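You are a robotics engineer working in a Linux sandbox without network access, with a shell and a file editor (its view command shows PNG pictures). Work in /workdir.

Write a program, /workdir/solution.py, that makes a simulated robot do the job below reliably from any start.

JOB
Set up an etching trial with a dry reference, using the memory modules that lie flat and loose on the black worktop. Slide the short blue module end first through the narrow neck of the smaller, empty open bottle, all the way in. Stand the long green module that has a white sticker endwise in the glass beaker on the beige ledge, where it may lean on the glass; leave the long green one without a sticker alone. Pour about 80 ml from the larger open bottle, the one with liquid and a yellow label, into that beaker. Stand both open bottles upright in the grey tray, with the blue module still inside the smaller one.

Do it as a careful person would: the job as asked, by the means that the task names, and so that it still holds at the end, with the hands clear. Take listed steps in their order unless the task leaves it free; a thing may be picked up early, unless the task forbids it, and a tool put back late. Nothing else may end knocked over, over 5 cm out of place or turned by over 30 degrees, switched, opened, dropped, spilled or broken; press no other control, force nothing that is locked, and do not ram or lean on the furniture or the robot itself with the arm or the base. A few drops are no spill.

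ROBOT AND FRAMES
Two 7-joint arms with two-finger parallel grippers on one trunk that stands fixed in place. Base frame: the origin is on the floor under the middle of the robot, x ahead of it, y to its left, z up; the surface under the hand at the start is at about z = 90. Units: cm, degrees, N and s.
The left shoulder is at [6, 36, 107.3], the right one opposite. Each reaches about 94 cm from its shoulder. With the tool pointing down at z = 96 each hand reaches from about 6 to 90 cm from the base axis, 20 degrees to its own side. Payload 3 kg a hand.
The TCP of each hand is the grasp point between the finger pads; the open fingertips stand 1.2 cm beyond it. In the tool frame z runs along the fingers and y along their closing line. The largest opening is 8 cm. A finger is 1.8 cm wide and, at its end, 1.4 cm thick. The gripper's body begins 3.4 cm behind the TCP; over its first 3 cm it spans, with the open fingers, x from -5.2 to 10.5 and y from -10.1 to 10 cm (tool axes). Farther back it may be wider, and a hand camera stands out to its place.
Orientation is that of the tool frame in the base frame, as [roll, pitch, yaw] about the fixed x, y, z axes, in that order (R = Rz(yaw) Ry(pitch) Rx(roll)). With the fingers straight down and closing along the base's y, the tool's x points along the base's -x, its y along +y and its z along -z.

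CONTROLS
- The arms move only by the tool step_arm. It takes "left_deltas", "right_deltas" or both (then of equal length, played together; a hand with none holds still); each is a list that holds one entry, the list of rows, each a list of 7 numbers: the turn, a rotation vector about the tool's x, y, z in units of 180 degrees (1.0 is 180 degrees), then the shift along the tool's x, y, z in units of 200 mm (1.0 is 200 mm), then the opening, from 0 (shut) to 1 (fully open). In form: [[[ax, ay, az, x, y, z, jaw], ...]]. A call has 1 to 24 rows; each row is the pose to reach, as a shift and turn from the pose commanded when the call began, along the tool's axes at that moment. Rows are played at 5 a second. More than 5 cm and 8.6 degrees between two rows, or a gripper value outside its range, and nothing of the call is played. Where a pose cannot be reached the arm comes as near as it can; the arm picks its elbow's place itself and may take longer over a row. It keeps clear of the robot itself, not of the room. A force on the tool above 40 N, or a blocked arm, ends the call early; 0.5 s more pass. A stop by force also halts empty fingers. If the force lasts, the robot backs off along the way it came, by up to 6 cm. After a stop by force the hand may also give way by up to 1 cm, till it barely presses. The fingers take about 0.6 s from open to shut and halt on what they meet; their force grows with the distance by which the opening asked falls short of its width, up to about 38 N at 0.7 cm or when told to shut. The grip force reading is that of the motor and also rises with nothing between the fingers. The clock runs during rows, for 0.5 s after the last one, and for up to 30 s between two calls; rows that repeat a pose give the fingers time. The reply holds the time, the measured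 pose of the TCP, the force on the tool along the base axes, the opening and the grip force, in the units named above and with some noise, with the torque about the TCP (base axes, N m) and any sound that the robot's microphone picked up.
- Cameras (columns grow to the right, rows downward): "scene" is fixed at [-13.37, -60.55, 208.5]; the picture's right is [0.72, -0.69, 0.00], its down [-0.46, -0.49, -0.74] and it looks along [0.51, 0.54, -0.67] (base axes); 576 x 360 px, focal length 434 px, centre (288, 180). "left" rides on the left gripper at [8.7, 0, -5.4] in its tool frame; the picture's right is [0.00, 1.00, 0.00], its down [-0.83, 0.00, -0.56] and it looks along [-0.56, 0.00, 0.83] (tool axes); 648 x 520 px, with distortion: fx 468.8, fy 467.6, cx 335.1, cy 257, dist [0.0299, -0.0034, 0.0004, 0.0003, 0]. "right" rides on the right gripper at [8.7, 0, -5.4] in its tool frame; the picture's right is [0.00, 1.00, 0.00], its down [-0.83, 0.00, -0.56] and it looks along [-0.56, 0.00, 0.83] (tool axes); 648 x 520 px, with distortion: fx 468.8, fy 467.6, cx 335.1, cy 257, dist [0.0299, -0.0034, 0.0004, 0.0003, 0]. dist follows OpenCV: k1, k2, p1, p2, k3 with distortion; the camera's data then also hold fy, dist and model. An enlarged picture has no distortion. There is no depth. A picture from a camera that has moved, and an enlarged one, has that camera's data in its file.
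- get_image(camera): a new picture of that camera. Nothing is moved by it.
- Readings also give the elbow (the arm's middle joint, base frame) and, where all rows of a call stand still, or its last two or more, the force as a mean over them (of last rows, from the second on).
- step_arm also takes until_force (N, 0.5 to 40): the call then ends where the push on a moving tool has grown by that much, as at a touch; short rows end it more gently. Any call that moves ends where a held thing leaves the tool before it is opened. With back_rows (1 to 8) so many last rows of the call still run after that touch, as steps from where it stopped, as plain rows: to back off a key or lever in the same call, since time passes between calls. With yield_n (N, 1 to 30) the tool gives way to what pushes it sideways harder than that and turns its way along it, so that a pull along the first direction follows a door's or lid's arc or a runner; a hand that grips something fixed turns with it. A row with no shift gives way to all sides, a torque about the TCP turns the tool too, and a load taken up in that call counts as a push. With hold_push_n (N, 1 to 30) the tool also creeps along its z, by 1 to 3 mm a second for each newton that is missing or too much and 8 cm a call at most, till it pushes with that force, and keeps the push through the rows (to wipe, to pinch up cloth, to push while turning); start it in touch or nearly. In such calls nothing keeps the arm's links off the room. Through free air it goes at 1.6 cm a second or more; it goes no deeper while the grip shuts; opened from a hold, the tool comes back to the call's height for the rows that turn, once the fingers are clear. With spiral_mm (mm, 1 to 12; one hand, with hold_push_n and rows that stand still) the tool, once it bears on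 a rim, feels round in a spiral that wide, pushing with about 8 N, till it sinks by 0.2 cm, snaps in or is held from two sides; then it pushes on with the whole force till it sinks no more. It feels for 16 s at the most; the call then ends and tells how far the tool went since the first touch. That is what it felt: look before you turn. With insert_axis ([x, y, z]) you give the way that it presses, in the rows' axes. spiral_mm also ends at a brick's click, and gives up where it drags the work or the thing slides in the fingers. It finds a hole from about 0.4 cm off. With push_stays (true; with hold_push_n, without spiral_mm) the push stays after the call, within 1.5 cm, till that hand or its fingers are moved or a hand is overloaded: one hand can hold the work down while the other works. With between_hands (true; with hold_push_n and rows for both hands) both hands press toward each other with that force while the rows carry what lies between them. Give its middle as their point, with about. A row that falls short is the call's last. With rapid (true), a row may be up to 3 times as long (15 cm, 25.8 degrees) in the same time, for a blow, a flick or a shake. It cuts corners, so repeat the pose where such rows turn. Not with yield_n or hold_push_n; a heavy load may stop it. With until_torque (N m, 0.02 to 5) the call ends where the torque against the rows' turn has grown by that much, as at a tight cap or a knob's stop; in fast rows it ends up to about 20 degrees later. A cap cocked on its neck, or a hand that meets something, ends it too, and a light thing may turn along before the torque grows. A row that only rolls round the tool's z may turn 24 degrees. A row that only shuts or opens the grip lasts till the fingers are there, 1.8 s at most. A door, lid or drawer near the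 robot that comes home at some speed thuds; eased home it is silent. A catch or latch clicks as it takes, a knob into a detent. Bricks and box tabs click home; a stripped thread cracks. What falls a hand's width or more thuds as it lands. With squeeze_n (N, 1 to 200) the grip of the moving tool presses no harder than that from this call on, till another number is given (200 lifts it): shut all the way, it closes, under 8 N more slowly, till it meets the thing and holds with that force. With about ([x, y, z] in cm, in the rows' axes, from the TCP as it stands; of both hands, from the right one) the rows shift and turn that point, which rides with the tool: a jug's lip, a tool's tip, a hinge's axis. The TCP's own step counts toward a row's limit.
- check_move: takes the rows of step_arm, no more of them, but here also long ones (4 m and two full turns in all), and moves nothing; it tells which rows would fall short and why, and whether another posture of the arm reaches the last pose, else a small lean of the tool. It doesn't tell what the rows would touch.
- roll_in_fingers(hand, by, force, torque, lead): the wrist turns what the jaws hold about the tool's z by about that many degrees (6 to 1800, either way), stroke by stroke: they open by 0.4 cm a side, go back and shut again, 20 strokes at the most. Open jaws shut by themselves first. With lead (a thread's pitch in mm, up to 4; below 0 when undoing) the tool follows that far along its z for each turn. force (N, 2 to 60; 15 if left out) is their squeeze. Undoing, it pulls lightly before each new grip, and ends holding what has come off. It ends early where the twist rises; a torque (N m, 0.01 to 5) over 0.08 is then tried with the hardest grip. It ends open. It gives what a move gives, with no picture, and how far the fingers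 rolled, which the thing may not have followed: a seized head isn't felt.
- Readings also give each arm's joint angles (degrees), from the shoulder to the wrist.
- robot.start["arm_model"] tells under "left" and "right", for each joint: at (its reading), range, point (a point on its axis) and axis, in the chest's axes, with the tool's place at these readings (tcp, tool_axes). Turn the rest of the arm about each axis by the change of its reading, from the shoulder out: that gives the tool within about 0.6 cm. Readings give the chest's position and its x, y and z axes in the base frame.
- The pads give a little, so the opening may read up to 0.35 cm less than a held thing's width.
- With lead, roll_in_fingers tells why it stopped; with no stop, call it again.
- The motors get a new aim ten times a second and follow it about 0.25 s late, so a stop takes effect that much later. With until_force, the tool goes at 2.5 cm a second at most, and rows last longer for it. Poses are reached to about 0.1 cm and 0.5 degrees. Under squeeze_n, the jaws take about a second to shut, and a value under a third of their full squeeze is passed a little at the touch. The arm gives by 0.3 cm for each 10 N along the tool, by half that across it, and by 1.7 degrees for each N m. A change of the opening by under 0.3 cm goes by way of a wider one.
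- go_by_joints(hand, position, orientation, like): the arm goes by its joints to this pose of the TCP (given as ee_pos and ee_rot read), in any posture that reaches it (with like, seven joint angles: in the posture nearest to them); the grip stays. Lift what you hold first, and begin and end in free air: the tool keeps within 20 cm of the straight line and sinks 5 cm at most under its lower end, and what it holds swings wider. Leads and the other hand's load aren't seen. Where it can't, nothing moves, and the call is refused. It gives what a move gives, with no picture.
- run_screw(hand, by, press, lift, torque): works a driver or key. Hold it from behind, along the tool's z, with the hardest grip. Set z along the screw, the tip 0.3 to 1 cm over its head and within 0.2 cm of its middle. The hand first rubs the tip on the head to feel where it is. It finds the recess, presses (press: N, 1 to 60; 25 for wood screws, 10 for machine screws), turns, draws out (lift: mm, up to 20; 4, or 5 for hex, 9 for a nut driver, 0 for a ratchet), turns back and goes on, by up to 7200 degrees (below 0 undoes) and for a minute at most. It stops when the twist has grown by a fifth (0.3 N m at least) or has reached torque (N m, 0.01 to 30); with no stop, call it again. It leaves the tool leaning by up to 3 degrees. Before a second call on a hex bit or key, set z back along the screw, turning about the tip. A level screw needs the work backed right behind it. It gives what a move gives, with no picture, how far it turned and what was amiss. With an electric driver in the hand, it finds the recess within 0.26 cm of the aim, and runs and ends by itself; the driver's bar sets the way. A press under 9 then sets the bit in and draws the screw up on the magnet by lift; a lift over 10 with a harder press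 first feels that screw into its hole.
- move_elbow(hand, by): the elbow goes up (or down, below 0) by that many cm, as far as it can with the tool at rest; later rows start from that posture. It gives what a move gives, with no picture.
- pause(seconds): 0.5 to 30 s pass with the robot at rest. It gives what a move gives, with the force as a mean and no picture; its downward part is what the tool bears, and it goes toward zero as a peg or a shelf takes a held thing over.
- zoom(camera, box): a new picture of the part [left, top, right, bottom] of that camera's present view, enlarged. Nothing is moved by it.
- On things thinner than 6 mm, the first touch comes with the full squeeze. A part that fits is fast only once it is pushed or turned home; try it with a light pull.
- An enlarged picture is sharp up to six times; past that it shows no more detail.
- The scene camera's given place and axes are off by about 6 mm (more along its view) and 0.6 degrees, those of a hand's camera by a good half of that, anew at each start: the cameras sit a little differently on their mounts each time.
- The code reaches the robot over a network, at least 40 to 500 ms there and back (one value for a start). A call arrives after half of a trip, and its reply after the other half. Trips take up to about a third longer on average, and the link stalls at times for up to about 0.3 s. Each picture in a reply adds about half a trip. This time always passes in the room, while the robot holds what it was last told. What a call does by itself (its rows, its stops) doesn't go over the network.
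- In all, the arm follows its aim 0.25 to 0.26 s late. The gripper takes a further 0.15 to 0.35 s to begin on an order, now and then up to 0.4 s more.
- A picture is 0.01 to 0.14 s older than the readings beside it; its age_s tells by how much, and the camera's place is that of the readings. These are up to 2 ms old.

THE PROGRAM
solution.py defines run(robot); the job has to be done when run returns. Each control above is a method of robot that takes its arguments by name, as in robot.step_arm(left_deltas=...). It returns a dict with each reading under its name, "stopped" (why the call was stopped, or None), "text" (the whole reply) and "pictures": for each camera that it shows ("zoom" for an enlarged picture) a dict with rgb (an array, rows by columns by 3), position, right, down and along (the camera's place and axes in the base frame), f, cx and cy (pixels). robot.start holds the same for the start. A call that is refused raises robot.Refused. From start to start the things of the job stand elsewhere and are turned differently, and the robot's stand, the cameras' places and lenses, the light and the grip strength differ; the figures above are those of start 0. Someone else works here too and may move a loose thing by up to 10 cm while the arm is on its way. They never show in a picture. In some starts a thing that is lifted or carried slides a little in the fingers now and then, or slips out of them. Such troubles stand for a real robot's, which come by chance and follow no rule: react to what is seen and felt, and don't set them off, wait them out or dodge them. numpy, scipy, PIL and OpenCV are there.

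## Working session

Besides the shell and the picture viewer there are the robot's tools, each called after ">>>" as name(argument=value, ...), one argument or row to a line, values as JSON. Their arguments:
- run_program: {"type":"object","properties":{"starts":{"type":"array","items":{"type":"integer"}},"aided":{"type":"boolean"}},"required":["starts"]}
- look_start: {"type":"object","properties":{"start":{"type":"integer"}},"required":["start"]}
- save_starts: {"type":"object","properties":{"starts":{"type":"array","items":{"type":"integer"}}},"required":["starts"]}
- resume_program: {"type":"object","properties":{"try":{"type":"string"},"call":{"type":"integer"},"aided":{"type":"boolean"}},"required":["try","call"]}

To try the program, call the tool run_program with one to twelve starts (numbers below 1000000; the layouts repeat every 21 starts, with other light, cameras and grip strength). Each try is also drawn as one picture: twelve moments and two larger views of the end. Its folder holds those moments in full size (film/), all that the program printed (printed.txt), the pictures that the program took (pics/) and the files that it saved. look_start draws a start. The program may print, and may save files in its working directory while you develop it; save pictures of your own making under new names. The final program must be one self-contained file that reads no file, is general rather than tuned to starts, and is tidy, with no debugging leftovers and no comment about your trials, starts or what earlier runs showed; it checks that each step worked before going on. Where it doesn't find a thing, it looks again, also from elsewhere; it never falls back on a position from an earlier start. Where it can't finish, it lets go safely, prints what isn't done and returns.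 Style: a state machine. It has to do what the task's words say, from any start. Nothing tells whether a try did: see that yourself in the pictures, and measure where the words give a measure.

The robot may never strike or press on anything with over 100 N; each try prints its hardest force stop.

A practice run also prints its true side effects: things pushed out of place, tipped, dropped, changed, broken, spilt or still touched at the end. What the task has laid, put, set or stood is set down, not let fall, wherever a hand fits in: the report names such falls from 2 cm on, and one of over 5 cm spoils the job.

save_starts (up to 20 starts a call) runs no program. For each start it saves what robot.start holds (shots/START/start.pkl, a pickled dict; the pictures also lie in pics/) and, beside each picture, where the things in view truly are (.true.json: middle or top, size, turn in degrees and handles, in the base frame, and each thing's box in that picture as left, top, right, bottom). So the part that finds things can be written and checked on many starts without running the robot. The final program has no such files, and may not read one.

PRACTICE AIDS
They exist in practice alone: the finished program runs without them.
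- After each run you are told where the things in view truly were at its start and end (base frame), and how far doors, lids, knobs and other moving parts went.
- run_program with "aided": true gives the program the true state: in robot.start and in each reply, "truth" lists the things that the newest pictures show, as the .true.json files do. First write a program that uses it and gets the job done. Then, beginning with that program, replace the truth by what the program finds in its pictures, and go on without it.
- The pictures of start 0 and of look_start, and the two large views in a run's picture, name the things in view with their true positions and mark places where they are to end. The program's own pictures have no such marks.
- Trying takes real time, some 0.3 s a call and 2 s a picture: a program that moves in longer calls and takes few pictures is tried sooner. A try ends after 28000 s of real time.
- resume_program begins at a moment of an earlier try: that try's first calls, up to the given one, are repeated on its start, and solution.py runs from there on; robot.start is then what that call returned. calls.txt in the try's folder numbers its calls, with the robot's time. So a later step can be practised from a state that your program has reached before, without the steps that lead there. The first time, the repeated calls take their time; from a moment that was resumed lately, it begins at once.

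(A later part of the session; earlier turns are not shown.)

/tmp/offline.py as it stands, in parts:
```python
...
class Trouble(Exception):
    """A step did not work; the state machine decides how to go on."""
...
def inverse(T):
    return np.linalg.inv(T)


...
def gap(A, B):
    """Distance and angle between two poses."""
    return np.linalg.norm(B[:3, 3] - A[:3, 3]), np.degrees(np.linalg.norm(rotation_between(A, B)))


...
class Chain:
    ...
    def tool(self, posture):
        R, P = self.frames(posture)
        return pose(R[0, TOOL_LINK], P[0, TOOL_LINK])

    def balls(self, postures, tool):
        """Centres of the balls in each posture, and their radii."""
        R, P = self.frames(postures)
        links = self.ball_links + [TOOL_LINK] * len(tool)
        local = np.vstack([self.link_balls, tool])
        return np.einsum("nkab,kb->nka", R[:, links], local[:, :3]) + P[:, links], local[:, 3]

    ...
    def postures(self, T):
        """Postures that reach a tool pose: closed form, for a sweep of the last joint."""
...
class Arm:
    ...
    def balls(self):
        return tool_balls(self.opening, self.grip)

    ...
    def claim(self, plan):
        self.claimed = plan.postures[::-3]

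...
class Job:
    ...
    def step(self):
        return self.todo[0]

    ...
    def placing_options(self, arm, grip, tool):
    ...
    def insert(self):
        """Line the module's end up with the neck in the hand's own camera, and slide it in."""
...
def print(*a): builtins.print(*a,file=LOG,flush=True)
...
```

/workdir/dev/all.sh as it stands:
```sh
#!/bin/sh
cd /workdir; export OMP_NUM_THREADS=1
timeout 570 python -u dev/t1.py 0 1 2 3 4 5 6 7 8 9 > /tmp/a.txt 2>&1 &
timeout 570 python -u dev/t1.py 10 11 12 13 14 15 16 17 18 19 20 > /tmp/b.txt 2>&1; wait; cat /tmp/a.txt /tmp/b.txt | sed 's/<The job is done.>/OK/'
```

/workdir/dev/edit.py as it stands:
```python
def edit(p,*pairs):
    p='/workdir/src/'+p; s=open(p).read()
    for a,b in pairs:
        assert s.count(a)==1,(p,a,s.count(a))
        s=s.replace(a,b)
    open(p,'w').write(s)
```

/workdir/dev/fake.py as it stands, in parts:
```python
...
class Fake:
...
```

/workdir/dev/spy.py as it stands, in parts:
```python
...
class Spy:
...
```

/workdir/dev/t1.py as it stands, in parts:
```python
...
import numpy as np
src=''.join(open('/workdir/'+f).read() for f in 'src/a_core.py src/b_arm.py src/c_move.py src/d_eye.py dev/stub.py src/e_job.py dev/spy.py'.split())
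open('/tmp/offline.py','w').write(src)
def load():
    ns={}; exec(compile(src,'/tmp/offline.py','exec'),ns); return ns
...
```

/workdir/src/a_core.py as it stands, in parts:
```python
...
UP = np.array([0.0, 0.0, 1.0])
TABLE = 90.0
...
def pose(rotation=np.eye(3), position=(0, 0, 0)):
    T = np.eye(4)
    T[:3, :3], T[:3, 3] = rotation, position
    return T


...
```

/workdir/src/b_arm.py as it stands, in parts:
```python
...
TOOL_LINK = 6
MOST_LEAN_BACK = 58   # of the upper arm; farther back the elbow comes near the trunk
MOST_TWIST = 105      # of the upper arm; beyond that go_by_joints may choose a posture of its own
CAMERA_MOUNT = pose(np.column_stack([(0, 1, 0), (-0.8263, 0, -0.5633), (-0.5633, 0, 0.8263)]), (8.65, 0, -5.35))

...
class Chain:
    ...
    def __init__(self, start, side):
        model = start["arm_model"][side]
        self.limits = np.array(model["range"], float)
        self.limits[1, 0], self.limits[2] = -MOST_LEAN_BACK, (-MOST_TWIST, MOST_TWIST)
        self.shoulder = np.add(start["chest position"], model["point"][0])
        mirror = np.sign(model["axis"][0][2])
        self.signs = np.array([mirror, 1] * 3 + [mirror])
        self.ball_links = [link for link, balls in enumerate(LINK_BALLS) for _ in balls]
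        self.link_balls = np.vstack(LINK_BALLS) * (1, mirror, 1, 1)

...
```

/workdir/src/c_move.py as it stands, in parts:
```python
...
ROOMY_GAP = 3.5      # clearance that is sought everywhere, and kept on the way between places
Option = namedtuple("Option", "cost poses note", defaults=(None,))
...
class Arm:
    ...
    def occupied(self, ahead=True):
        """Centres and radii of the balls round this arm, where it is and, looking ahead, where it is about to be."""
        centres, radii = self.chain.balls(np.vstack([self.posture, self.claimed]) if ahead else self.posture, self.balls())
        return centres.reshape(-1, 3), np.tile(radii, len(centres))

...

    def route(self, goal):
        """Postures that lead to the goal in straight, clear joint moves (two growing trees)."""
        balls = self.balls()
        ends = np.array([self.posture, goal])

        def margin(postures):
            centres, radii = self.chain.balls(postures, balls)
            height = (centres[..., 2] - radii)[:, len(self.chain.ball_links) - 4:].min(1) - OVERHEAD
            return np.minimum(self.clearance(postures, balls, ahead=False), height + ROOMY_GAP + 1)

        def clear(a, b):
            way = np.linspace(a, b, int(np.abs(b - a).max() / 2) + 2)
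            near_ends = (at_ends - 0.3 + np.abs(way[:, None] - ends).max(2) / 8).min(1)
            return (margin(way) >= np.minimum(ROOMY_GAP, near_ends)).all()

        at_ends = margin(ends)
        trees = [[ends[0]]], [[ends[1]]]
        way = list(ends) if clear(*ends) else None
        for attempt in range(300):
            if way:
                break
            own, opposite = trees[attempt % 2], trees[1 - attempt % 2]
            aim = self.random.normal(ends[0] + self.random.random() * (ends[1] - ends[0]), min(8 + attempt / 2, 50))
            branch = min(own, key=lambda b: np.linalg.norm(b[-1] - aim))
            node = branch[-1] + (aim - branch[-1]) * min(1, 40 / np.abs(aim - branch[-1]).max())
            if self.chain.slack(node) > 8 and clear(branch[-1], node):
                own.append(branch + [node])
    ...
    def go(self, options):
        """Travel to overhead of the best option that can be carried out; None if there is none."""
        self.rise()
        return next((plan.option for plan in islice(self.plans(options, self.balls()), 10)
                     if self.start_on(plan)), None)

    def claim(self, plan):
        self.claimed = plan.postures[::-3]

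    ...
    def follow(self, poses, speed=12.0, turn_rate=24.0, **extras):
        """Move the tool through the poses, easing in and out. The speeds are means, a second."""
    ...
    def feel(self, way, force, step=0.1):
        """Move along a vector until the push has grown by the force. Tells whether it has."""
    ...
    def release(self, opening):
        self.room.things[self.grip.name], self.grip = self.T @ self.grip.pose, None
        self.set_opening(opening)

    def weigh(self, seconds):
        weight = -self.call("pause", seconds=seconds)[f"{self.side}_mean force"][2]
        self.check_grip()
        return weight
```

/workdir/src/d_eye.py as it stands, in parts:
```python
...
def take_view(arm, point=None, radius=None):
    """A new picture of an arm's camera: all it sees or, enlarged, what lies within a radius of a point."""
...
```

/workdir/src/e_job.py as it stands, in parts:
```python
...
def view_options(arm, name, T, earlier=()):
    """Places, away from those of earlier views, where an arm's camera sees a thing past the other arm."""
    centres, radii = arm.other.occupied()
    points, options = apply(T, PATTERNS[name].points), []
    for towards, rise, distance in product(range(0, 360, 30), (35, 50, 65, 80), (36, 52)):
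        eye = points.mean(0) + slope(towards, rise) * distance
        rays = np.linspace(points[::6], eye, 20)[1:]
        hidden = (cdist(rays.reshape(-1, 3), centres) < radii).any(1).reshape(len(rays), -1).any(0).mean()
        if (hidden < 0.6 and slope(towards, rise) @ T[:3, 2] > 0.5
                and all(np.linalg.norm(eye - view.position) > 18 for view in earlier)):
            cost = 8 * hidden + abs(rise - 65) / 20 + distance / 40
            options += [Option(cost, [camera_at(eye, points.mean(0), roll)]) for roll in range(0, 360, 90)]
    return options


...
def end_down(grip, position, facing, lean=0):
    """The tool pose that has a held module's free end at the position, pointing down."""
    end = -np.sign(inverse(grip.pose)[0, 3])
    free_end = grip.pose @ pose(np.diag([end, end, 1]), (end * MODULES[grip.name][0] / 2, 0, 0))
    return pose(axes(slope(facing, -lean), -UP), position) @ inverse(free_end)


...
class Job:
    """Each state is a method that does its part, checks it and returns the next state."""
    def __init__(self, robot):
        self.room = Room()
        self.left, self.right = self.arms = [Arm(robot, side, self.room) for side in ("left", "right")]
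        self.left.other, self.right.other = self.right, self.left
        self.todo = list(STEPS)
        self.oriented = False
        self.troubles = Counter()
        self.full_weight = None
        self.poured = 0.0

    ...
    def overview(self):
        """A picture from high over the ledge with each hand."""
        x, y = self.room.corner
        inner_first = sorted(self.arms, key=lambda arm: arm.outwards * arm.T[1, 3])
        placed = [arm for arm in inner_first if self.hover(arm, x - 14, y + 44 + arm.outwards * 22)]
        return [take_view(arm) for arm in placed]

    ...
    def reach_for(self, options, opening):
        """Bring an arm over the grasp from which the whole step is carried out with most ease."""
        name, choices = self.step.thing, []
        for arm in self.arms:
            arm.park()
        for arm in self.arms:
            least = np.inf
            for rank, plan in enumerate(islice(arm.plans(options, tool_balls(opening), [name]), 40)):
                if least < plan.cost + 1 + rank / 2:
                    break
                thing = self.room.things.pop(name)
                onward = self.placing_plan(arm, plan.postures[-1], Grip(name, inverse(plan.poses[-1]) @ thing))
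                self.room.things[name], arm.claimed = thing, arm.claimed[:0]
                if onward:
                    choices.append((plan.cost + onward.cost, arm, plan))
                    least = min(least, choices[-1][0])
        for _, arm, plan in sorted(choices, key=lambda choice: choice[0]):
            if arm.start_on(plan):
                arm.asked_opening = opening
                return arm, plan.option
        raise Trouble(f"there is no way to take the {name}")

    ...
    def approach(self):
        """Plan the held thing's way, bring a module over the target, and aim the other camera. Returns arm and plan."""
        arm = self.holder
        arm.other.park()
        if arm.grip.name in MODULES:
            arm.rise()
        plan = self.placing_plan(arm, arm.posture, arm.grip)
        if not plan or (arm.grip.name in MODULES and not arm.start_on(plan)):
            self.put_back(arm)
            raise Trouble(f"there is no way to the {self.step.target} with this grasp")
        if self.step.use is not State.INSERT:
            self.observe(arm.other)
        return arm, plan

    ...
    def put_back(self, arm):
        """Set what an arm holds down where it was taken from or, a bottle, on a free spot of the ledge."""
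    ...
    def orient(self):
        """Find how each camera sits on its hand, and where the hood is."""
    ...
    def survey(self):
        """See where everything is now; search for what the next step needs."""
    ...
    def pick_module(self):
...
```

```bash
cd /workdir && export OMP_NUM_THREADS=1; cat > /tmp/d8.py <<'E'
import sys,time; sys.path.insert(0,'/workdir/dev')
import t1, numpy as np
ns=t1.load(); f=t1.Fake(ns,int(sys.argv[1])); t0=time.time()
def pr(*a):
    l=' '.join(map(str,a))
    if not l.startswith('  ') or 'POST' in l: print(l[:200],flush=True)
ns['print']=pr
def wrapm(cls,name,show):
    g=getattr(cls,name)
    def h(s,*a,**k):
        t=time.time(); r=g(s,*a,**k); d=time.time()-t
        if show(r,d): print('    ',name,getattr(s,'side',''),'%.1fs'%d,'NONE' if not r else 'ok',(s.posture.round(),a[0].round()) if name=='route' else '',flush=True)
        return r
    setattr(cls,name,h)
wrapm(ns['Arm'],'route',lambda r,d: not r or d>2)
wrapm(ns['Job'],'placing_plan',lambda r,d: not r or d>2)
ns['run'](f)
E
timeout 60 python /tmp/d8.py 11 | head -30 > /tmp/a.txt & timeout 100 python /tmp/d8.py 1 | head -50; wait; cat /tmp/a.txt
```

```text
== orient real 0
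== survey real 0
== pick_module real 0
== insert real 7
Done: the blue module into the small bottle.
== survey real 8
== pick_module real 8
     route right 1.2s NONE (array([-90., -32.,  70.,  80.,  22., 142., -17.]), array([-87., -28.,  28., 113.,  12.,  92., -17.]))
     route right 1.3s NONE (array([-90., -32.,  70.,  80.,  22., 142., -17.]), array([-87., -28.,  28., 113.,  12.,  92., -62.]))
== stand real 16
Done: the green module into the beaker.
== survey real 18
== pick_bottle real 18
     placing_plan  3.9s NONE 
     placing_plan  4.5s NONE 
     placing_plan  3.6s ok 
     placing_plan  2.6s ok 
== pour real 43
     route left 1.5s NONE (array([ -5., -30., -33., 113., -16.,  93., -80.]), array([ 24.,  14., -50., 100.,  35., 128., -44.]))
     route left 1.3s NONE (array([ -5., -30., -33., 113., -16.,  93., -80.]), array([ 19., -34., -26., 133.,   7.,  78., -95.]))
     route left 1.5s NONE (array([ -5., -30., -33., 113., -16.,  93., -80.]), array([-11.,  10., -12., 101.,  31., 124., -38.]))
     route left 1.4s NONE (array([ -5., -30., -33., 113., -16.,  93., -80.]), array([  18.,  -21.,  -30.,  127.,   28.,   72., -173.]))
     route left 1.1s NONE (array([ -5., -30., -33., 113., -16.,  93., -80.]), array([ -19.,  -29.,    4.,  132.,   22.,   83., -110.]))
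     route left 1.2s NONE (array([ -5., -30., -33., 113., -16.,  93., -80.]), array([  24.,  -28.,  -42.,  109.,    2.,   97., -104.]))
     route left 1.1s NONE (array([ -5., -30., -33., 113., -16.,  93., -80.]), array([ -12.,  -19.,  -15.,  109.,   14.,   99., -116.]))
     route left 1.1s NONE (array([ -5., -30., -33., 113., -16.,  93., -80.]), array([  50.,  -35.,  -55.,  129.,    9.,   66., -158.]))
     route left 1.5s NONE (array([ -5., -30., -33., 113., -16.,  93., -80.]), array([ 11.,   4., -52., 129.,  61., 121.,  37.]))
     route left 1.4s NONE (array([ -5., -30., -33., 113., -16.,  93., -80.]), array([ -7.,  27., -38.,  67.,  33., 151., -50.]))
POUR: there is no view of the beaker
== recover real 57
== survey real 57
     route left 1.3s NONE (array([ -5., -30., -33., 113., -16.,  93., -80.]), array([  10.,  -18.,   10.,  113.,    0.,   76., -161.]))
     route left 1.1s NONE (array([ -5., -30., -33., 113., -16.,  93., -80.]), array([  59.,  -21.,  -31.,  112.,  -15.,   78., -149.]))
     route left 1.2s NONE (array([ -5., -30., -33., 113., -16.,  93., -80.]), array([ 34.,  13., -13.,  75., -12., 120., -77.]))
     route left 1.1s NONE (array([ -5., -30., -33., 113., -16.,  93., -80.]), array([  14.,  -27.,   -2.,  123.,    7.,   69., -164.]))
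     route left 1.1s NONE (array([ -5., -30., -33., 113., -16.,  93., -80.]), array([  45.,  -30.,  -26.,  123.,   -8.,   69., -152.]))
     route left 1.2s NONE (array([ -5., -30., -33., 113., -16.,  93., -80.]), array([ 30.,  -7., -11.,  97., -10., 105., -74.]))
     route left 1.1s NONE (array([ -5., -30., -33., 113., -16.,  93., -80.]), array([ 13., -27.,   4., 118.,  -7.,  90., -74.]))
     route left 1.3s NONE (array([ -5., -30., -33., 113., -16.,  93., -80.]), array([ 48., -29., -22., 118., -19.,  94., -62.]))
     route left 1.3s NONE (array([ -5., -30., -33., 113., -16.,  93., -80.]), array([ 20., -19., -16., 112.,  15., 107.,  -2.]))
     route left 1.5s NONE (array([ -5., -30., -33., 113., -16.,  93., -80.]), array([ 14., -30.,  -2., 121.,  11., 100.,   7.]))
     route left 1.5s NONE (array([ -5., -30., -33., 113., -16.,  93., -80.]), array([  10.,  -18.,   10.,  113.,    0.,   76., -161.]))
     route left 1.7s NONE (array([ -5., -30., -33., 113., -16.,  93., -80.]), array([  59.,  -21.,  -31.,  112.,  -15.,   78., -149.]))
     route left 1.9s NONE (array([ -5., -30., -33., 113., -16.,  93., -80.]), array([ 34.,  13., -13.,  75., -12., 120., -77.]))
     route left 1.7s NONE (array([ -5., -30., -33., 113., -16.,  93., -80.]), array([  14.,  -27.,   -2.,  123.,    7.,   69., -164.]))
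     route left 1.5s NONE (array([ -5., -30., -33., 113., -16.,  93., -80.]), array([  45.,  -30.,  -26.,  123.,   -8.,   69., -152.]))
     route left 1.7s NONE (array([ -5., -30., -33., 113., -16.,  93., -80.]), array([ 30.,  -7., -11.,  97., -10., 105., -74.]))
     route left 1.6s NONE (array([ -5., -30., -33., 113., -16.,  93., -80.]), array([ 13., -27.,   4., 118.,  -7.,  90., -74.]))
     route left 1.3s NONE (array([ -5., -30., -33., 113., -16.,  93., -80.]), array([ 48., -29., -22., 118., -19.,  94., -62.]))
     route left 1.0s NONE (array([ -5., -30., -33., 113., -16.,  93., -80.]), array([ 20., -19., -16., 112.,  15., 107.,  -2.]))
== orient real 0
== survey real 0
== pick_module real 0
== insert real 4
Done: the blue module into the small bottle.
== survey real 5
== pick_module real 5
== stand real 11
     placing_plan  3.2s NONE 
STAND: there is no way to the beaker with this grasp
== recover real 15
== survey real 15
== pick_module real 15
== stand real 23
     placing_plan  2.6s NONE 
STAND: there is no way to the beaker with this grasp
== recover real 26
== survey real 26
== pick_module real 27
== stand real 35
     placing_plan  2.6s NONE 
STAND: there is no way to the beaker with this grasp
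== recover real 38
== survey real 38
== pick_module real 38
== stand real 46
     placing_plan  2.3s NONE 
STAND: there is no way to the beaker with this grasp
== recover real 48
== survey real 48Traceback (most recent call last):
  File "/tmp/offline.py", line 1753, in run
    try: JOB.run()
         ~~~~~~~^^
  File "/tmp/offline.py", line 1309, in run
    state = getattr(self, state.name.lower())()
  File "/tmp/offline.py", line 1746, in g
    STATE[0]=name; print('==',name,'real %.0f'%(time.time()-SPY.t0)); return f(self)
                   ~~~~~^^^^^^^^^^^^^^^^^^^^^^^^^^^^^^^^^^^^^^^^^^^^
  File "/tmp/d8.py", line 6, in pr
    if not l.startswith('  ') or 'POST' in l: print(l[:200],flush=True)
                                              ~~~~~^^^^^^^^^^^^^^^^^^^^
BrokenPipeError: [Errno 32] Broken pipe

During handling of the above exception, another exception occurred:

Traceback (most recent call last):
  File "/tmp/d8.py", line 17, in <module>
    ns['run'](f)
    ~~~~~~~~~^^^
  File "/tmp/offline.py", line 1754, in run
    except Exception: print(traceback.format_exc())
                      ~~~~~^^^^^^^^^^^^^^^^^^^^^^^^
  File "/tmp/d8.py", line 6, in pr
    if not l.startswith('  ') or 'POST' in l: print(l[:200],flush=True)
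                                              ~~~~~^^^^^^^^^^^^^^^^^^^^
BrokenPipeError: [Errno 32] Broken pipe
Exception ignored on flushing sys.stdout:
BrokenPipeError: [Errno 32] Broken pipe
Traceback (most recent call last):
  File "/tmp/offline.py", line 1753, in run
    try: JOB.run()
         ~~~~~~~^^
  File "/tmp/offline.py", line 1309, in run
    state = getattr(self, state.name.lower())()
  File "/tmp/offline.py", line 1746, in g
    STATE[0]=name; print('==',name,'real %.0f'%(time.time()-SPY.t0)); return f(self)
                                                                             ~^^^^^^
  File "/tmp/offline.py", line 1549, in survey
    self.search(self.step.target)
    ~~~~~~~~~~~^^^^^^^^^^^^^^^^^^
  File "/tmp/offline.py", line 1394, in search
    if arm.go(view_options(arm, name, T, views)):
       ~~~~~~^^^^^^^^^^^^^^^^^^^^^^^^^^^^^^^^^^^
  File "/tmp/offline.py", line 538, in go
    return next((plan.option for plan in islice(self.plans(options, self.balls()), 10)
  File "/tmp/offline.py", line 539, in <genexpr>
    if self.start_on(plan)), None)
       ~~~~~~~~~~~~~^^^^^^
  File "/tmp/offline.py", line 527, in start_on
    route = self.route(plan.postures[0])
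  File "/tmp/d8.py", line 12, in h
    if show(r,d): print('    ',name,getattr(s,'side',''),'%.1fs'%d,'NONE' if not r else 'ok',(s.posture.round(),a[0].round()) if name=='route' else '',flush=True)
                  ~~~~~^^^^^^^^^^^^^^^^^^^^^^^^^^^^^^^^^^^^^^^^^^^^^^^^^^^^^^^^^^^^^^^^^^^^^^^^^^^^^^^^^^^^^^^^^^^^^^^^^^^^^^^^^^^^^^^^^^^^^^^^^^^^^^^^^^^^^^^^^^^
BrokenPipeError: [Errno 32] Broken pipe

During handling of the above exception, another exception occurred:

Traceback (most recent call last):
  File "/tmp/d8.py", line 17, in <module>
    ns['run'](f)
    ~~~~~~~~~^^^
  File "/tmp/offline.py", line 1754, in run
    except Exception: print(traceback.format_exc())
                      ~~~~~^^^^^^^^^^^^^^^^^^^^^^^^
  File "/tmp/d8.py", line 6, in pr
    if not l.startswith('  ') or 'POST' in l: print(l[:200],flush=True)
                                              ~~~~~^^^^^^^^^^^^^^^^^^^^
BrokenPipeError: [Errno 32] Broken pipe
Exception ignored on flushing sys.stdout:
BrokenPipeError: [Errno 32] Broken pipe
```

```bash
cd /workdir && export OMP_NUM_THREADS=1; cat > /tmp/d9.py <<'E'
import sys,time; sys.path.insert(0,'/workdir/dev')
import t1, numpy as np
from itertools import islice
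ns=t1.load(); f=t1.Fake(ns,int(sys.argv[1])); t0=time.time()
ns['print']=lambda *a: None
J=ns['Job']; pp=J.placing_plan
def h(self,arm,posture,grip):
    if grip.name=='green':
        target, options = self.step.target, self.placing_options(arm, grip, arm.chain.tool(posture))
        plans = arm.plans(options, ns['tool_balls'](3.15, grip), [target]); print(ns['STATE'][0],arm.side,arm.other.posture.round())
        for plan in islice(plans,8):
            arm.claim(plan); v=next(arm.other.plans(ns['view_options'](arm.other, target, self.room.things[target]), arm.other.balls()),None)
            print('   ',round(plan.cost,1),plan.postures[-1].round(),v and round(v.cost,1), len(ns['view_options'](arm.other, target, self.room.things[target])))
        if ns['STATE'][0]=='stand': print(self.room.things['beaker'][:3,3]); sys.exit()
    return pp(self,arm,posture,grip)
J.placing_plan=h
ns['run'](f)
E
timeout 200 python /tmp/d9.py 11
```

```text
pick_module left [-40. -24.  -8. 113.  -3.  90.  88.]
    3.2 [-16. -25.  31. 151.  48.  42. -80.] 2.9 156
    3.4 [ 17. -22.  -2. 153.  31.  34. -68.] 2.9 156
    3.6 [ -1. -21.  14. 149.  39.  46. -89.] 2.9 172
    3.8 [ 35. -22. -21. 151.  22.  39. -77.] 2.9 168
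    3.8 [-31. -27.  42. 147.  52.  55. -98.] 2.9 172
    4.0 [-18. -26.  35. 153.  49.  36. -65.] 2.9 168
    4.3 [ 37. -22. -19. 151. -42.  40.  79.] 3.6 144
    4.3 [ 14. -18.  -3. 146.  31.  51. -98.] 3.1 168
pick_module left [-40. -24.  -8. 113.  -3.  90.  88.]
    3.2 [-16. -25.  31. 151.  48.  42. -80.] 2.9 156
    3.4 [ 17. -22.  -2. 153.  31.  34. -68.] 2.9 156
    3.6 [ -1. -21.  14. 149.  39.  46. -89.] 2.9 172
    3.8 [ 35. -22. -21. 151.  22.  39. -77.] 2.9 168
    3.8 [-31. -27.  42. 147.  52.  55. -98.] 2.9 172
    4.0 [-18. -26.  35. 153.  49.  36. -65.] 2.9 168
    4.3 [ 37. -22. -19. 151. -42.  40.  79.] 3.6 144
    4.3 [ 14. -18.  -3. 146.  31.  51. -98.] 3.1 168
pick_module left [-40. -24.  -8. 113.  -3.  90.  88.]
    3.4 [-13. -24.  27. 152.  54.  40. -86.] 2.9 168
    3.6 [ 23. -22.  -8. 155.  37.  31. -74.] 2.9 168
    3.7 [  1. -21.  11. 150.  46.  45. -95.] 2.9 168
    3.9 [ 37. -23. -25. 152.  28.  38. -83.] 2.9 168
    3.9 [ -34.  -28.   43.  148.   59.   57. -104.] 2.9 168
    4.4 [ -15.   51.   67.   91.  -48.  142. -179.] 4.9 136
    4.6 [  1. -23.  18. 155. -31.  31.  73.] 5.1 160
    4.6 [  24.  -18.  -14.  147.   34.   50. -101.] 3.1 164
pick_module left [-40. -24.  -8. 113.  -3.  90.  88.]
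    3.2 [-16. -25.  31. 151.  48.  42. -80.] 2.9 156
    3.4 [ 17. -22.  -2. 153.  31.  34. -68.] 2.9 156
    3.6 [ -1. -21.  14. 149.  39.  46. -89.] 2.9 172
    3.8 [ 35. -22. -21. 151.  22.  39. -77.] 2.9 168
    3.8 [-31. -27.  42. 147.  52.  55. -98.] 2.9 172
    4.0 [-18. -26.  35. 153.  49.  36. -65.] 2.9 168
    4.3 [ 37. -22. -19. 151. -42.  40.  79.] 3.6 144
    4.3 [ 14. -18.  -3. 146.  31.  51. -98.] 3.1 168
pick_module right [-21. -26. -22. 113.  -9.  91. -86.]
    3.6 [ 31.  30.  30.  94. -38.  42.  49.] 4.2 136
    3.9 [  7.  47.  67.  91. -68.  58.  61.] 4.2 136
    4.0 [ 59.  26.  -3.  95. -16.  37.  37.] 4.2 136
    4.2 [62. 26. -7. 97. -3. 33. 13.] 3.3 144
    4.5 [  7.  44.  63.  93. -60.  49.  43.] 3.3 152
    4.5 [  28.   30.   14.   96.   68.   64. -119.] 2.3 248
    4.6 [-13.  57.  71. 101.  18.  41. -95.] 2.3 248
    4.6 [  65.   34.  -33.   95.   87.   80. -122.] 2.3 244
pick_module right [-21. -26. -22. 113.  -9.  91. -86.]
    3.6 [ 31.  30.  30.  94. -38.  42.  49.] 4.2 136
    3.9 [  7.  47.  67.  91. -68.  58.  61.] 4.2 136
    4.0 [ 59.  26.  -3.  95. -16.  37.  37.] 4.2 136
    4.2 [62. 26. -7. 97. -3. 33. 13.] 3.3 144
    4.5 [  7.  44.  63.  93. -60.  49.  43.] 3.3 152
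    4.5 [  28.   30.   14.   96.   68.   64. -119.] 2.3 248
    4.6 [-13.  57.  71. 101.  18.  41. -95.] 2.3 248
    4.6 [  65.   34.  -33.   95.   87.   80. -122.] 2.3 244
pick_module right [-21. -26. -22. 113.  -9.  91. -86.]
    3.6 [ 31.  30.  30.  94. -38.  42.  49.] 4.2 136
    3.9 [  7.  47.  67.  91. -68.  58.  61.] 4.2 136
    4.0 [ 59.  26.  -3.  95. -16.  37.  37.] 4.2 136
    4.2 [62. 26. -7. 97. -3. 33. 13.] 3.3 144
    4.5 [  7.  44.  63.  93. -60.  49.  43.] 3.3 152
    4.5 [  28.   30.   14.   96.   68.   64. -119.] 2.3 248
    4.6 [-13.  57.  71. 101.  18.  41. -95.] 2.3 248
    4.6 [  65.   34.  -33.   95.   87.   80. -122.] 2.3 244
pick_module right [-21. -26. -22. 113.  -9.  91. -86.]
    4.0 [  3.  52.  73.  94. -81.  60.  67.] 3.5 140
    4.6 [  24.   32.   18.   96.   71.   65. -122.] 2.3 256
    4.7 [ -12.   55.   68.  100.   29.   43. -104.] 2.3 256
    4.8 [ 31.  28.  29.  97. -44.  37.  55.] 3.5 140
    5.0 [  83.   48.  -61.   96.  109.   99. -122.] 2.3 248
    5.1 [  3.  46.  66.  96. -69.  46.  49.] 3.3 156
    5.2 [ 59.  25.  -3. 101.   9.  24. -11.] 3.4 132
    5.3 [ 30.  27.  28. 101. -19.  25.   7.] 2.8 132
pick_module right [-21. -26. -22. 113.  -9.  91. -86.]
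    4.0 [  3.  52.  73.  94. -81.  60.  67.] 3.5 140
    4.6 [  24.   32.   18.   96.   71.   65. -122.] 2.3 256
    4.7 [ -12.   55.   68.  100.   29.   43. -104.] 2.3 256
    4.8 [ 31.  28.  29.  97. -44.  37.  55.] 3.5 140
    5.0 [  83.   48.  -61.   96.  109.   99. -122.] 2.3 248
    5.1 [  3.  46.  66.  96. -69.  46.  49.] 3.3 156
    5.2 [ 59.  25.  -3. 101.   9.  24. -11.] 3.4 132
    5.3 [ 30.  27.  28. 101. -19.  25.   7.] 2.8 132
stand left [-40. -24.  -8. 113.  -3.  90.  88.]
    3.7 [  9. -22.   6. 153.  35.  36. -71.] None 120
    4.0 [-25. -27.  38. 150.  52.  46. -83.] None 120
    4.1 [ 10. -20.   3. 150.  35.  44. -86.] None 116
    4.1 [ 37. -22. -18. 151. -41.  41.  79.] None 132
    4.1 [  6. -22.  13. 153. -24.  34.  67.] None 132
    4.2 [ 41. -23. -28. 151.  18.  39. -74.] None 116
    4.4 [-21. -24.  33. 148.  47.  51. -95.] None 116
    4.7 [ 11. -20.   9. 149. -29.  43.  85.] None 128
[47.3 23.7 90. ]
```

```bash
cd /workdir && python - <<'E'
import sys; sys.path.insert(0,'dev')
from edit import edit
edit('c_move.py',
('''        """Centres and radii of the balls round this arm, where it is and, looking ahead, where it is about to be."""
        centres, radii = self.chain.balls(np.vstack([self.posture, self.claimed]) if ahead else self.posture, self.balls())
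''','''        """Centres and radii of the balls round this arm, where it is or, looking ahead, where it is about to be."""
        centres, radii = self.chain.balls(self.claimed if ahead and len(self.claimed) else self.posture, self.balls())
'''),
('''plan.postures[::-3]''','''np.vstack([plan.postures[:-1:3], plan.postures[-1]])'''),
('''    def route(self, goal):
        """Postures that lead to the goal in straight, clear joint moves (two growing trees)."""''',
'''    def route(self, goal, least_gap):
        """Postures that lead to the goal in straight, clear joint moves (two growing trees), or None."""'''),
('''np.minimum(ROOMY_GAP, near_ends)''','''np.minimum(least_gap, near_ends)'''),
('''            route = self.route(plan.postures[0])
''','''            route = self.route(plan.postures[0], ROOMY_GAP) or self.route(plan.postures[0], ROOMY_GAP / 2)
'''),
('''        for attempt in range(300):''','''        for attempt in range(200):'''))
edit('e_job.py',
('''        self.full_weight = None
''','''        self.bad_grasps = []   # from which no way led on
        self.full_weight = None
'''),
('''        name, choices = self.step.thing, []
''','''        name, choices = self.step.thing, []
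        options = [option for option in options
                   if not any(np.less(gap(option.poses[-1], bad), (2, 12)).all() for bad in self.bad_grasps)]
'''),
('''            self.put_back(arm)
            raise Trouble(f"there is no way to the''','''            self.bad_grasps.append(arm.origin @ inverse(arm.grip.pose))
            self.put_back(arm)
            raise Trouble(f"there is no way to the'''))
E
dev/all.sh
```

```text
0 |pi r c3.9 y72 p45 s31 |in r c3.6 y-89 p45 s14 |pi r c3.8 y81 p45 s38 |st r c2.7 y-14 p65 s22 |pi r c1.5 y14 p20 s56 |po r c2.9 y-14 p20 tw0 h2 s48 |st r c3.1 y-59 p20 h6 s22 |pi r c0.7 y-120 p90 s50 |st r c4.3 y-120 p90 h2 s24 OK <END real 52> go 64
1 |pi r c2.7 y72 p45 s40 |in r c3.5 y119 p45 s20 |pi r c3.0 y81 p45 s43 |st r c4.1 y29 p65 s39 |pi r c3.1 y45 p20 s23 |po r c3.5 y15 p20 tw0 h2 s24 |st r c3.2 y-14 p20 h6 s21 |pi l c1.4 y29 p90 s62 |st l c5.0 y44 p90 h16 s19 OK <END real 118> go 75
2 |pi l c4.4 y72 p60 s16 |in l c1.3 y-90 p30 s58 |pi r c3.5 y81 p50 s38 |st r c3.7 y14 p60 s16 |pi l c2.4 y59 p20 s18 |po l c2.9 y60 p20 tw0 h2 s18 |st l c3.7 y-45 p20 h2 s25 |pi l c1.3 y29 p90 s32 |st l c5.2 y29 p90 h12 s26 OK <END real 76> go 78
3 |pi l c3.0 y72 p45 s26 |in l c1.2 y-90 p45 s53 |pi r c3.4 y81 p45 s40 |st r c2.9 y-14 p65 s24 |pi l c1.5 y-120 p20 s34 |po l c3.2 y-134 p20 tw-30 h2 s18 |st l c5.7 y105 p20 h12 s39 <STOW: there is no view of the tray> |re |st l c6.0 y-119 p20 h12 s31 |pi l c1.3 y0 p90 s40 |st l c5.2 y105 p90 h16 s23 OK <END real 113> go 87
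4 |pi r c2.8 y72 p45 s37 |in r c2.6 y89 p45 s19 |pi r c2.9 y81 p45 s43 |st r c3.0 y0 p65 s21 |pi l c1.9 y90 p20 s37 |po l c2.9 y60 p20 tw0 h2 s37 |st l c3.0 y104 p20 h6 s41 |pi l c1.1 y-59 p90 s28 |st l c4.1 y-60 p90 h6 s29 OK <END real 122> go 72
5 |pi l c2.9 y72 p45 s30 |in l c1.4 y-90 p45 s42 |pi r c3.6 y81 p45 s39 |st r c2.8 y-29 p65 s15 |pi l c1.1 y-165 p20 s49 |po l c4.5 y-90 p20 tw30 h2 s19 |st l c3.3 y-119 p20 h2 s23 |pi r c1.6 y-59 p90 s17 |st r c2.4 y-59 p90 h2 s19 OK <END real 77> go 64
10 |pi l c3.0 y72 p45 s30 |in l c1.2 y-90 p45 s55 |pi r c3.7 y81 p45 s39 |st r c3.3 y0 p65 s21 |pi l c1.2 y-135 p20 s56 |po l c2.9 y-135 p20 tw-30 h2 s29 |st l c4.6 y-164 p20 h16 s42 |pi r c1.4 y-120 p90 s20 |st r c2.7 y-119 p90 h2 s21 OK <END real 51> go 68
11 |pi r c2.8 y72 p45 s30 |in r c2.3 y75 p45 s34 |pi l c3.3 y81 p45 s24 |st l c3.7 y-60 p65 s15 |pi r c2.8 y45 p20 s22 |po r c3.6 y15 p20 tw0 h2 s23 |st r c2.9 y-14 p20 h6 s25 |pi l c0.8 y59 p90 s37 |st l c3.8 y59 p90 h6 s16 OK <END real 67> go 76
12 |pi l c2.9 y72 p45 s26 |in l c1.5 y-90 p45 s40 |pi r c3.0 y81 p45 s39 |st r c3.6 y134 p25 s53 |pi l c0.7 y-149 p20 s41 |po l c2.9 y-150 p20 tw-30 h2 s30 |st l c4.6 y-179 p20 h16 s43 |pi r c3.1 y-120 p70 s18 |st r c3.3 y-150 p70 h2 s20 OK <END real 72> go 82
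13 |pi l c4.0 y72 p55 s15 |in l c1.3 y-90 p35 s46 |pi r c3.0 y81 p45 s33 |st r c3.0 y0 p65 s20 |pi l c2.4 y-135 p30 s57 |po l c3.3 y-135 p30 tw-30 h2 s18 |st l c3.7 y-134 p30 h12 s36 |pi r c1.2 y119 p90 s19 |st r c2.8 y120 p90 h2 s20 OK <END real 77> go 76
14 |pi r c3.5 y72 p45 s31 |in r c1.9 y90 p45 s22 |pi r c3.7 y81 p45 s38 |st r c2.6 y-14 p65 s24 |pi l c1.8 y-165 p20 s47 |po l c3.4 y-120 p20 tw-30 h2 s16 |st l c3.1 y-104 p20 h6 s26 |pi r c1.0 y29 p90 s32 |st r c2.9 y44 p90 h6 s32 OK <END real 50> go 60
15 |pi r c2.8 y72 p45 s35 |in r c4.4 y-60 p45 s12 |pi r c2.9 y81 p45 s40 |st r c2.8 y-15 p65 s22 |pi r c1.8 y-14 p20 s61 |po r c2.8 y-29 p20 tw0 h2 s36 |st r c3.2 y-59 p20 h6 s21 |pi l c1.9 y-59 p70 s27 |st l c4.4 y-59 p70 h16 s27 OK <END real 59> go 60
16 |pi r c3.4 y72 p45 s35 |in r c3.2 y-59 p45 s21 |pi r c3.0 y81 p45 s41 |st r c2.7 y-29 p65 s19 |pi r c1.5 y0 p20 s52 |po r c2.6 y0 p20 tw0 h2 s26 |st r c3.1 y-29 p20 h6 s21 |pi r c0.7 y-120 p90 s39 |st r c5.9 y-119 p90 h16 s35 OK <END real 55> go 60
17 |pi l c2.9 y72 p45 s30 |in l c1.2 y-90 p45 s56 |pi l c5.0 y81 p55 s12 |st l c3.6 y-45 p55 s23 |pi l c0.9 y105 p20 s46 |po l c3.0 y90 p20 tw30 h2 s46 l c3.1 y60 p20 tw0 h2 s28 |st l c2.6 y59 p20 h6 s29 |pi r c2.3 y-59 p70 s34 |st r c3.2 y-44 p70 h2 s32 OK <END real 53> go 73
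18 |pi l c4.4 y72 p60 s20 |in l c1.9 y-75 p30 s53 |pi r c4.5 y81 p60 s23 |st r c3.5 y-44 p50 s17 |pi l c0.9 y90 p20 s32 |po l c3.3 y30 p20 tw0 h2 s32 |st l c2.9 y0 p20 h6 s34 |pi r c0.8 y-120 p90 s38 |st r c3.8 y-119 p90 h2 s14 OK <END real 59> go 70
```

```bash
cd /workdir && export OMP_NUM_THREADS=1; (timeout 400 python -u dev/t1.py 6 7 8 > /tmp/a.txt 2>&1; timeout 170 python -u /tmp/d8.py 3 > /tmp/c.txt 2>&1) & timeout 560 python -u dev/t1.py 9 19 20 > /tmp/b.txt 2>&1; wait; cat /tmp/a.txt /tmp/b.txt | sed 's/<The job is done.>/OK/'; cut -c1-170 /tmp/c.txt | head -60
```

```text
6 |pi r c3.5 y72 p45 s31 |in r c3.2 y-74 p45 s18 |pi r c4.3 y81 p50 s34 |st r c5.1 y45 p60 s31 |pi l c1.5 y45 p20 s27 |po l c2.6 y44 p20 tw0 h2 s28 |st l c2.8 y44 p20 h2 s40 |pi r c0.9 y180 p90 s32 |st r c2.4 y179 p90 h2 s33 OK <END real 36> go 55
7 |pi l c4.2 y72 p55 s14 |in l c1.2 y-90 p35 s68 |pi r c4.3 y81 p55 s28 |st r c3.2 y-14 p55 s23 |pi l c1.0 y-120 p20 s39 |po l c2.9 y-120 p20 tw-30 h2 s16 |st l c5.7 y-104 p20 h12 s29 |pi l c1.4 y-149 p90 s27 |st l c6.2 y60 p90 h16 s13 OK <END real 104> go 76
8 |pi l c3.3 y72 p45 s29 |in l c1.3 y-90 p45 s55 |pi r c3.7 y81 p45 s39 |st r c3.0 y-14 p65 s15 |pi l c0.8 y119 p20 s35 |po l c4.9 y60 p20 tw0 h12 s35 |st l c3.1 y60 p20 h6 s34 |pi r c0.9 y0 p90 s25 |st r c2.8 y-30 p90 h2 s27 OK <END real 71> go 70
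9 |pi r c3.5 y72 p45 s40 |in r c3.1 y119 p45 s28 |pi r c3.1 y81 p45 s43 |st r c2.6 y-30 p65 s15 |pi l c1.1 y59 p20 s31 |po l c4.8 y-15 p20 tw60 h2 s20 |st l c2.9 y0 p20 h6 s20 |pi r c2.0 y119 p70 s19 |st r c3.5 y135 p70 h6 s18 OK <END real 74> go 73
19 |pi l c3.9 y72 p55 s14 |in l c1.2 y-90 p35 s50 |pi r c2.9 y81 p45 s34 |st r c2.7 y-15 p65 s15 |pi l c1.4 y-120 p20 s44 |po l c2.9 y-119 p20 tw-30 h2 s22 |st l c3.8 y-119 p20 h12 s27 |pi r c1.9 y150 p90 s15 |st r c3.2 y149 p90 h2 s17 OK <END real 62> go 71
20 |pi l c4.5 y72 p60 s15 |in l c1.4 y-90 p30 s53 |pi r c3.0 y81 p45 s43 |st r c3.1 y0 p65 s19 |pi l c1.1 y180 p20 s32 |po l c3.6 y-135 p20 tw-30 h2 s19 |st l c4.5 y-134 p20 h12 s29 |pi r c1.5 y119 p70 s22 |st r c3.2 y135 p70 h2 s19 OK <END real 98> go 71
== orient real 0
== survey real 0
== pick_module real 0
== insert real 4
Done: the blue module into the small bottle.
== survey real 4
     route right 0.8s NONE (array([-87., -28.,  28., 113.,  12.,  92., -17.]), array([-87., -28.,  75.,  78.,  26., 142.,  -5.]))
== pick_module real 5
     route right 0.8s NONE (array([-87., -28.,  75.,  78.,  26., 142.,  -5.]), array([-87., -28.,  28., 113.,  12.,  92., -17.]))
     route right 0.7s NONE (array([-87., -28.,  75.,  78.,  26., 142.,  -5.]), array([-87., -28.,  28., 113.,  12.,  92., -17.]))
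== stand real 15
Done: the green module into the beaker.
== survey real 17
== pick_bottle real 17
     placing_plan  3.6s NONE 
     placing_plan  3.2s NONE 
     placing_plan  2.9s NONE 
     placing_plan  3.7s NONE 
     placing_plan  2.1s ok 
     placing_plan  2.1s ok 
     placing_plan  1.8s NONE 
     placing_plan  1.9s NONE 
== pour real 45
At 86.5 degrees 41 ml have been poured.
At 91.0 degrees 80 ml have been poured.
Done: 80 ml into the beaker.
== stow real 48
     placing_plan  2.9s ok 
     route right 1.1s NONE (array([-21., -26., -22., 113.,  -9.,  91.,  49.]), array([153., -28.,  23., 153., -33., 131., -20.]))
     route right 1.2s NONE (array([-21., -26., -22., 113.,  -9.,  91.,  49.]), array([153., -28.,  23., 153., -33., 131., -20.]))
STOW: there is no view of the tray
== recover real 54
== survey real 54
     route right 0.8s NONE (array([-21., -26., -22., 113.,  -9.,  91.,  49.]), array([-27., -32.,  37., 131.,  54.,  99.,  97.]))
== stow real 56
     route right 0.8s NONE (array([-27., -32.,  37., 131.,  54.,  99.,  97.]), array([-30., -25., -15., 113.,  -6.,  91.,  91.]))
     placing_plan  3.1s ok 
Done: the large bottle into the tray.
== survey real 62
== pick_bottle real 62
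     placing_plan  2.1s ok 
== stow real 96
Done: the small bottle into the tray.
== check real 99
The job is done.
END real 99
```

```bash
cd /workdir && python - <<'E'
import sys; sys.path.insert(0,'dev')
from edit import edit
edit('b_arm.py',
('''MOST_LEAN_BACK = 58   # of the upper arm; farther back the elbow comes near the trunk
MOST_TWIST = 105      # of the upper arm; beyond that go_by_joints may choose a posture of its own
''','''# The ranges used of the three shoulder joints: they keep the elbow off the trunk, and the arm
# in the postures that go_by_joints takes as they are asked.
SHOULDER_RANGES = [(-130, 130), (-58, 99), (-105, 105)]
'''),
('''        self.limits[1, 0], self.limits[2] = -MOST_LEAN_BACK, (-MOST_TWIST, MOST_TWIST)
''','''        self.limits[:3] = SHOULDER_RANGES
'''))
edit('e_job.py',('''(35, 50, 65, 80), (36, 52)):''','''(35, 50, 65, 80), (36, 52, 68)):'''))
E
cat src/a_core.py src/b_arm.py src/c_move.py src/d_eye.py src/e_job.py dev/spy.py > solution.py && cat >> solution.py <<'E'

def flip(job):
    """Stand the held module on its free end over the ledge or worktop, leaning face down, and let go."""
    arm=job.holder; name=arm.grip.name; arm.rise()
    spot=np.r_[job.room.corner+((-10,30) if name=='blue' else (7,30)),TABLE+0.8]
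    options=[Option(abs(lean+25)/10,[end_down(arm.grip,spot,f,lean)]) for f in range(0,360,15) for lean in (-25,-18,-12,12,18,25)]
    options=[o for o in options if (o.poses[0]@arm.grip.pose)[2,2]<-0.1]
    o=arm.go(options); arm.follow(o.poses); arm.feel(-UP*1.5,1.5); arm.release(8); arm.weigh(2); arm.rise()
    job.room.things[name]=pose(position=spot)
    for rise in (85,):
        views=[]
        for k in range(2):
            arm.go(view_options(arm,name,job.room.things[name],views)); views.append(take_view(arm)); take_view(arm,spot,12)
    print('TRUTH',SPY.truth.get('laptop memory module' if name=='blue' else 'memory module'))

def run(robot):
    global SPY,JOB
    SPY=Spy(robot); JOB=job=Job(SPY)
    try:
        job.orient()
        for k in range(2):
            job.survey(); job.pick_module(); flip(job); job.todo.pop(0)
        job.overview()
    except Exception: print(traceback.format_exc())
E
```

```text
(no output)
```

>>> run_program(
  starts=[113,123],
  aided=true,
)

```text
start 113: the program ran to its end; ended at 71 s after 30 calls; force stops 0; side effects: laptop memory is still touched; picture: runs/020_start113/film.png
truly, at the start (base frame, cm): laptop memory module middle [63.6, -0.7, 90.5], turned 72.0 degrees; sample bottle top [44.9, -19.2, 90.4], turned 54.0 degrees; column stand middle [93.9, 26.9, 118.0], turned -90.0 degrees; memory module middle [65.1, 1.0, 90.2], turned -99.0 degrees; beaker top [51.7, 2.7, 90.4], turned -80.0 degrees; etchant bottle middle [37.7, 37.9, 96.8], turned -134.0 degrees; lab beaker middle [51.7, 2.9, 94.7], turned -80.0 degrees; laptop tray middle [36.0, 9.3, 91.6], turned -85.0 degrees; sample bottle middle [44.9, -19.2, 94.7], turned 54.0 degrees; bluish PTFE tubing middle [76.9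, 31.5, 105.7]; luer collar middle [79.6, 29.6, 108.0], turned -150.0 degrees; thin PTFE tubing middle [84.6, 21.3, 116.0]; luer socket middle [80.1, 28.7, 108.1], turned -150.0 degrees; luer socket middle [80.7, -4.1, 110.2], turned -86.0 degrees; luer collar middle [80.6, -4.6, 109.2], turned -86.0 degrees; pump plug middle [50.7, -42.7, 107.0], turned -90.0 degrees
truly, at the end (base frame, cm): laptop memory module middle [63.4, -0.5, 107.2], turned 75.0 degrees; sample bottle top [44.9, -19.2, 90.4], turned 54.0 degrees; column stand middle [93.9, 26.9, 118.0], turned -90.0 degrees; memory module middle [64.6, 1.3, 90.1], turned -100.0 degrees; beaker top [51.7, 2.7, 90.4], turned -80.0 degrees; etchant bottle middle [37.7, 37.9, 96.8], turned -134.0 degrees; lab beaker middle [51.7, 2.9, 94.7], turned -80.0 degrees; laptop tray middle [36.0, 9.3, 91.6], turned -85.0 degrees; sample bottle middle [44.9, -19.2, 94.7], turned 54.0 degrees; white tube clamp middle [79.8, -1.9, 98.8], turned to -0.0 degrees (shut 0.0, open 60.0); memory module middle [68.3, 3.7, 90.1], turned -99.0 degrees; pump speed dial middle [84.1, -5.5, 108.0], turned to 129.6 degrees (shut 0.0, open 270.0); blue ported cap middle [79.4, 14.2, 97.6], turned -90.0 degrees; pump cord middle [72.8, -22.2, 91.8]; flow cell middle [71.8, 17.2, 94.3], turned -112.0 degrees; cell bottle middle [79.4, 14.2, 94.7], turned -90.0 degrees
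truly, parts that move: white tube clamp turns from 0 (shut) to 60 (open) degrees: -0 at the start, -0 to -0 on the way, -0 at the end; pump speed dial turns from 0 (shut) to 270 (open) degrees: 129.6 at the start, 129.6 to 129.6 on the way, 129.6 at the end; pump rotor turns from 0 (shut) to 360 (open) degrees: -0 at the start, -0 to -0 on the way, -0 at the end; tube clamp catch slides from 0 (shut) to 5 (open) mm: -0 at the start, -0 to -0 on the way, -0 at the end

start 123: the program ran to its end; ended at 77 s after 32 calls; force stops 0; side effects: none; picture: runs/020_start123/film.png
truly, at the start (base frame, cm): laptop memory module middle [63.6, -5.7, 90.5], turned 72.0 degrees; sample bottle top [51.2, -16.2, 90.4], turned -167.0 degrees; column stand middle [93.9, 21.9, 118.0], turned -90.0 degrees; memory module middle [65.1, -4.0, 90.2], turned -99.0 degrees; etchant bottle middle [37.0, 26.2, 96.8], turned 10.0 degrees; lab beaker middle [53.7, 3.8, 94.7], turned 136.0 degrees; laptop tray middle [33.6, -12.0, 91.6], turned -83.0 degrees; sample bottle middle [51.2, -16.2, 94.7], turned -167.0 degrees; pump plug middle [50.7, -47.7, 107.0], turned -90.0 degrees; luer collar middle [77.1, 5.5, 113.6], turned -91.0 degrees; thin PTFE tubing middle [79.5, -1.9, 115.4]; luer socket middle [80.7, -9.1, 110.2], turned -86.0 degrees; luer collar middle [80.6, -9.7, 109.2], turned -86.0 degrees; thin PTFE tubing middle [84.6, 16.3, 116.0]; thick silicone tubing middle [77.7, 7.4, 108.7]; bluish PTFE tubing middle [76.9, 26.5, 105.7]
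truly, at the end (base frame, cm): laptop memory module middle [63.2, -9.7, 90.5], turned 40.0 degrees; sample bottle top [51.2, -16.2, 90.4], turned -167.0 degrees; column stand middle [93.9, 21.9, 118.0], turned -90.0 degrees; memory module middle [64.5, -3.7, 90.2], turned -100.0 degrees; etchant bottle middle [37.0, 26.2, 96.8], turned 10.0 degrees; lab beaker middle [53.7, 3.8, 94.7], turned 136.0 degrees; laptop tray middle [33.6, -12.0, 91.6], turned -83.0 degrees; sample bottle middle [51.2, -16.2, 94.7], turned -167.0 degrees; white tube clamp middle [79.8, -6.9, 98.8], turned to -0.0 degrees (shut 0.0, open 60.0); memory module middle [68.3, -1.4, 90.1], turned -99.0 degrees; pump speed dial middle [84.1, -10.5, 108.0], turned to 129.6 degrees (shut 0.0, open 270.0); blue ported cap middle [79.4, 9.1, 97.6], turned -90.0 degrees; luer collar middle [80.4, 11.1, 107.8], turned -145.0 degrees; pump cord middle [72.8, -27.2, 91.8]; flow cell middle [71.8, 12.2, 94.3], turned -112.0 degrees; cell bottle middle [79.4, 9.1, 94.7], turned -90.0 degrees
truly, parts that move: pump speed dial turns from 0 (shut) to 270 (open) degrees: 129.6 at the start, 129.6 to 129.6 on the way, 129.6 at the end; white tube clamp turns from 0 (shut) to 60 (open) degrees: -0 at the start, -0 to -0 on the way, -0 at the end
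```

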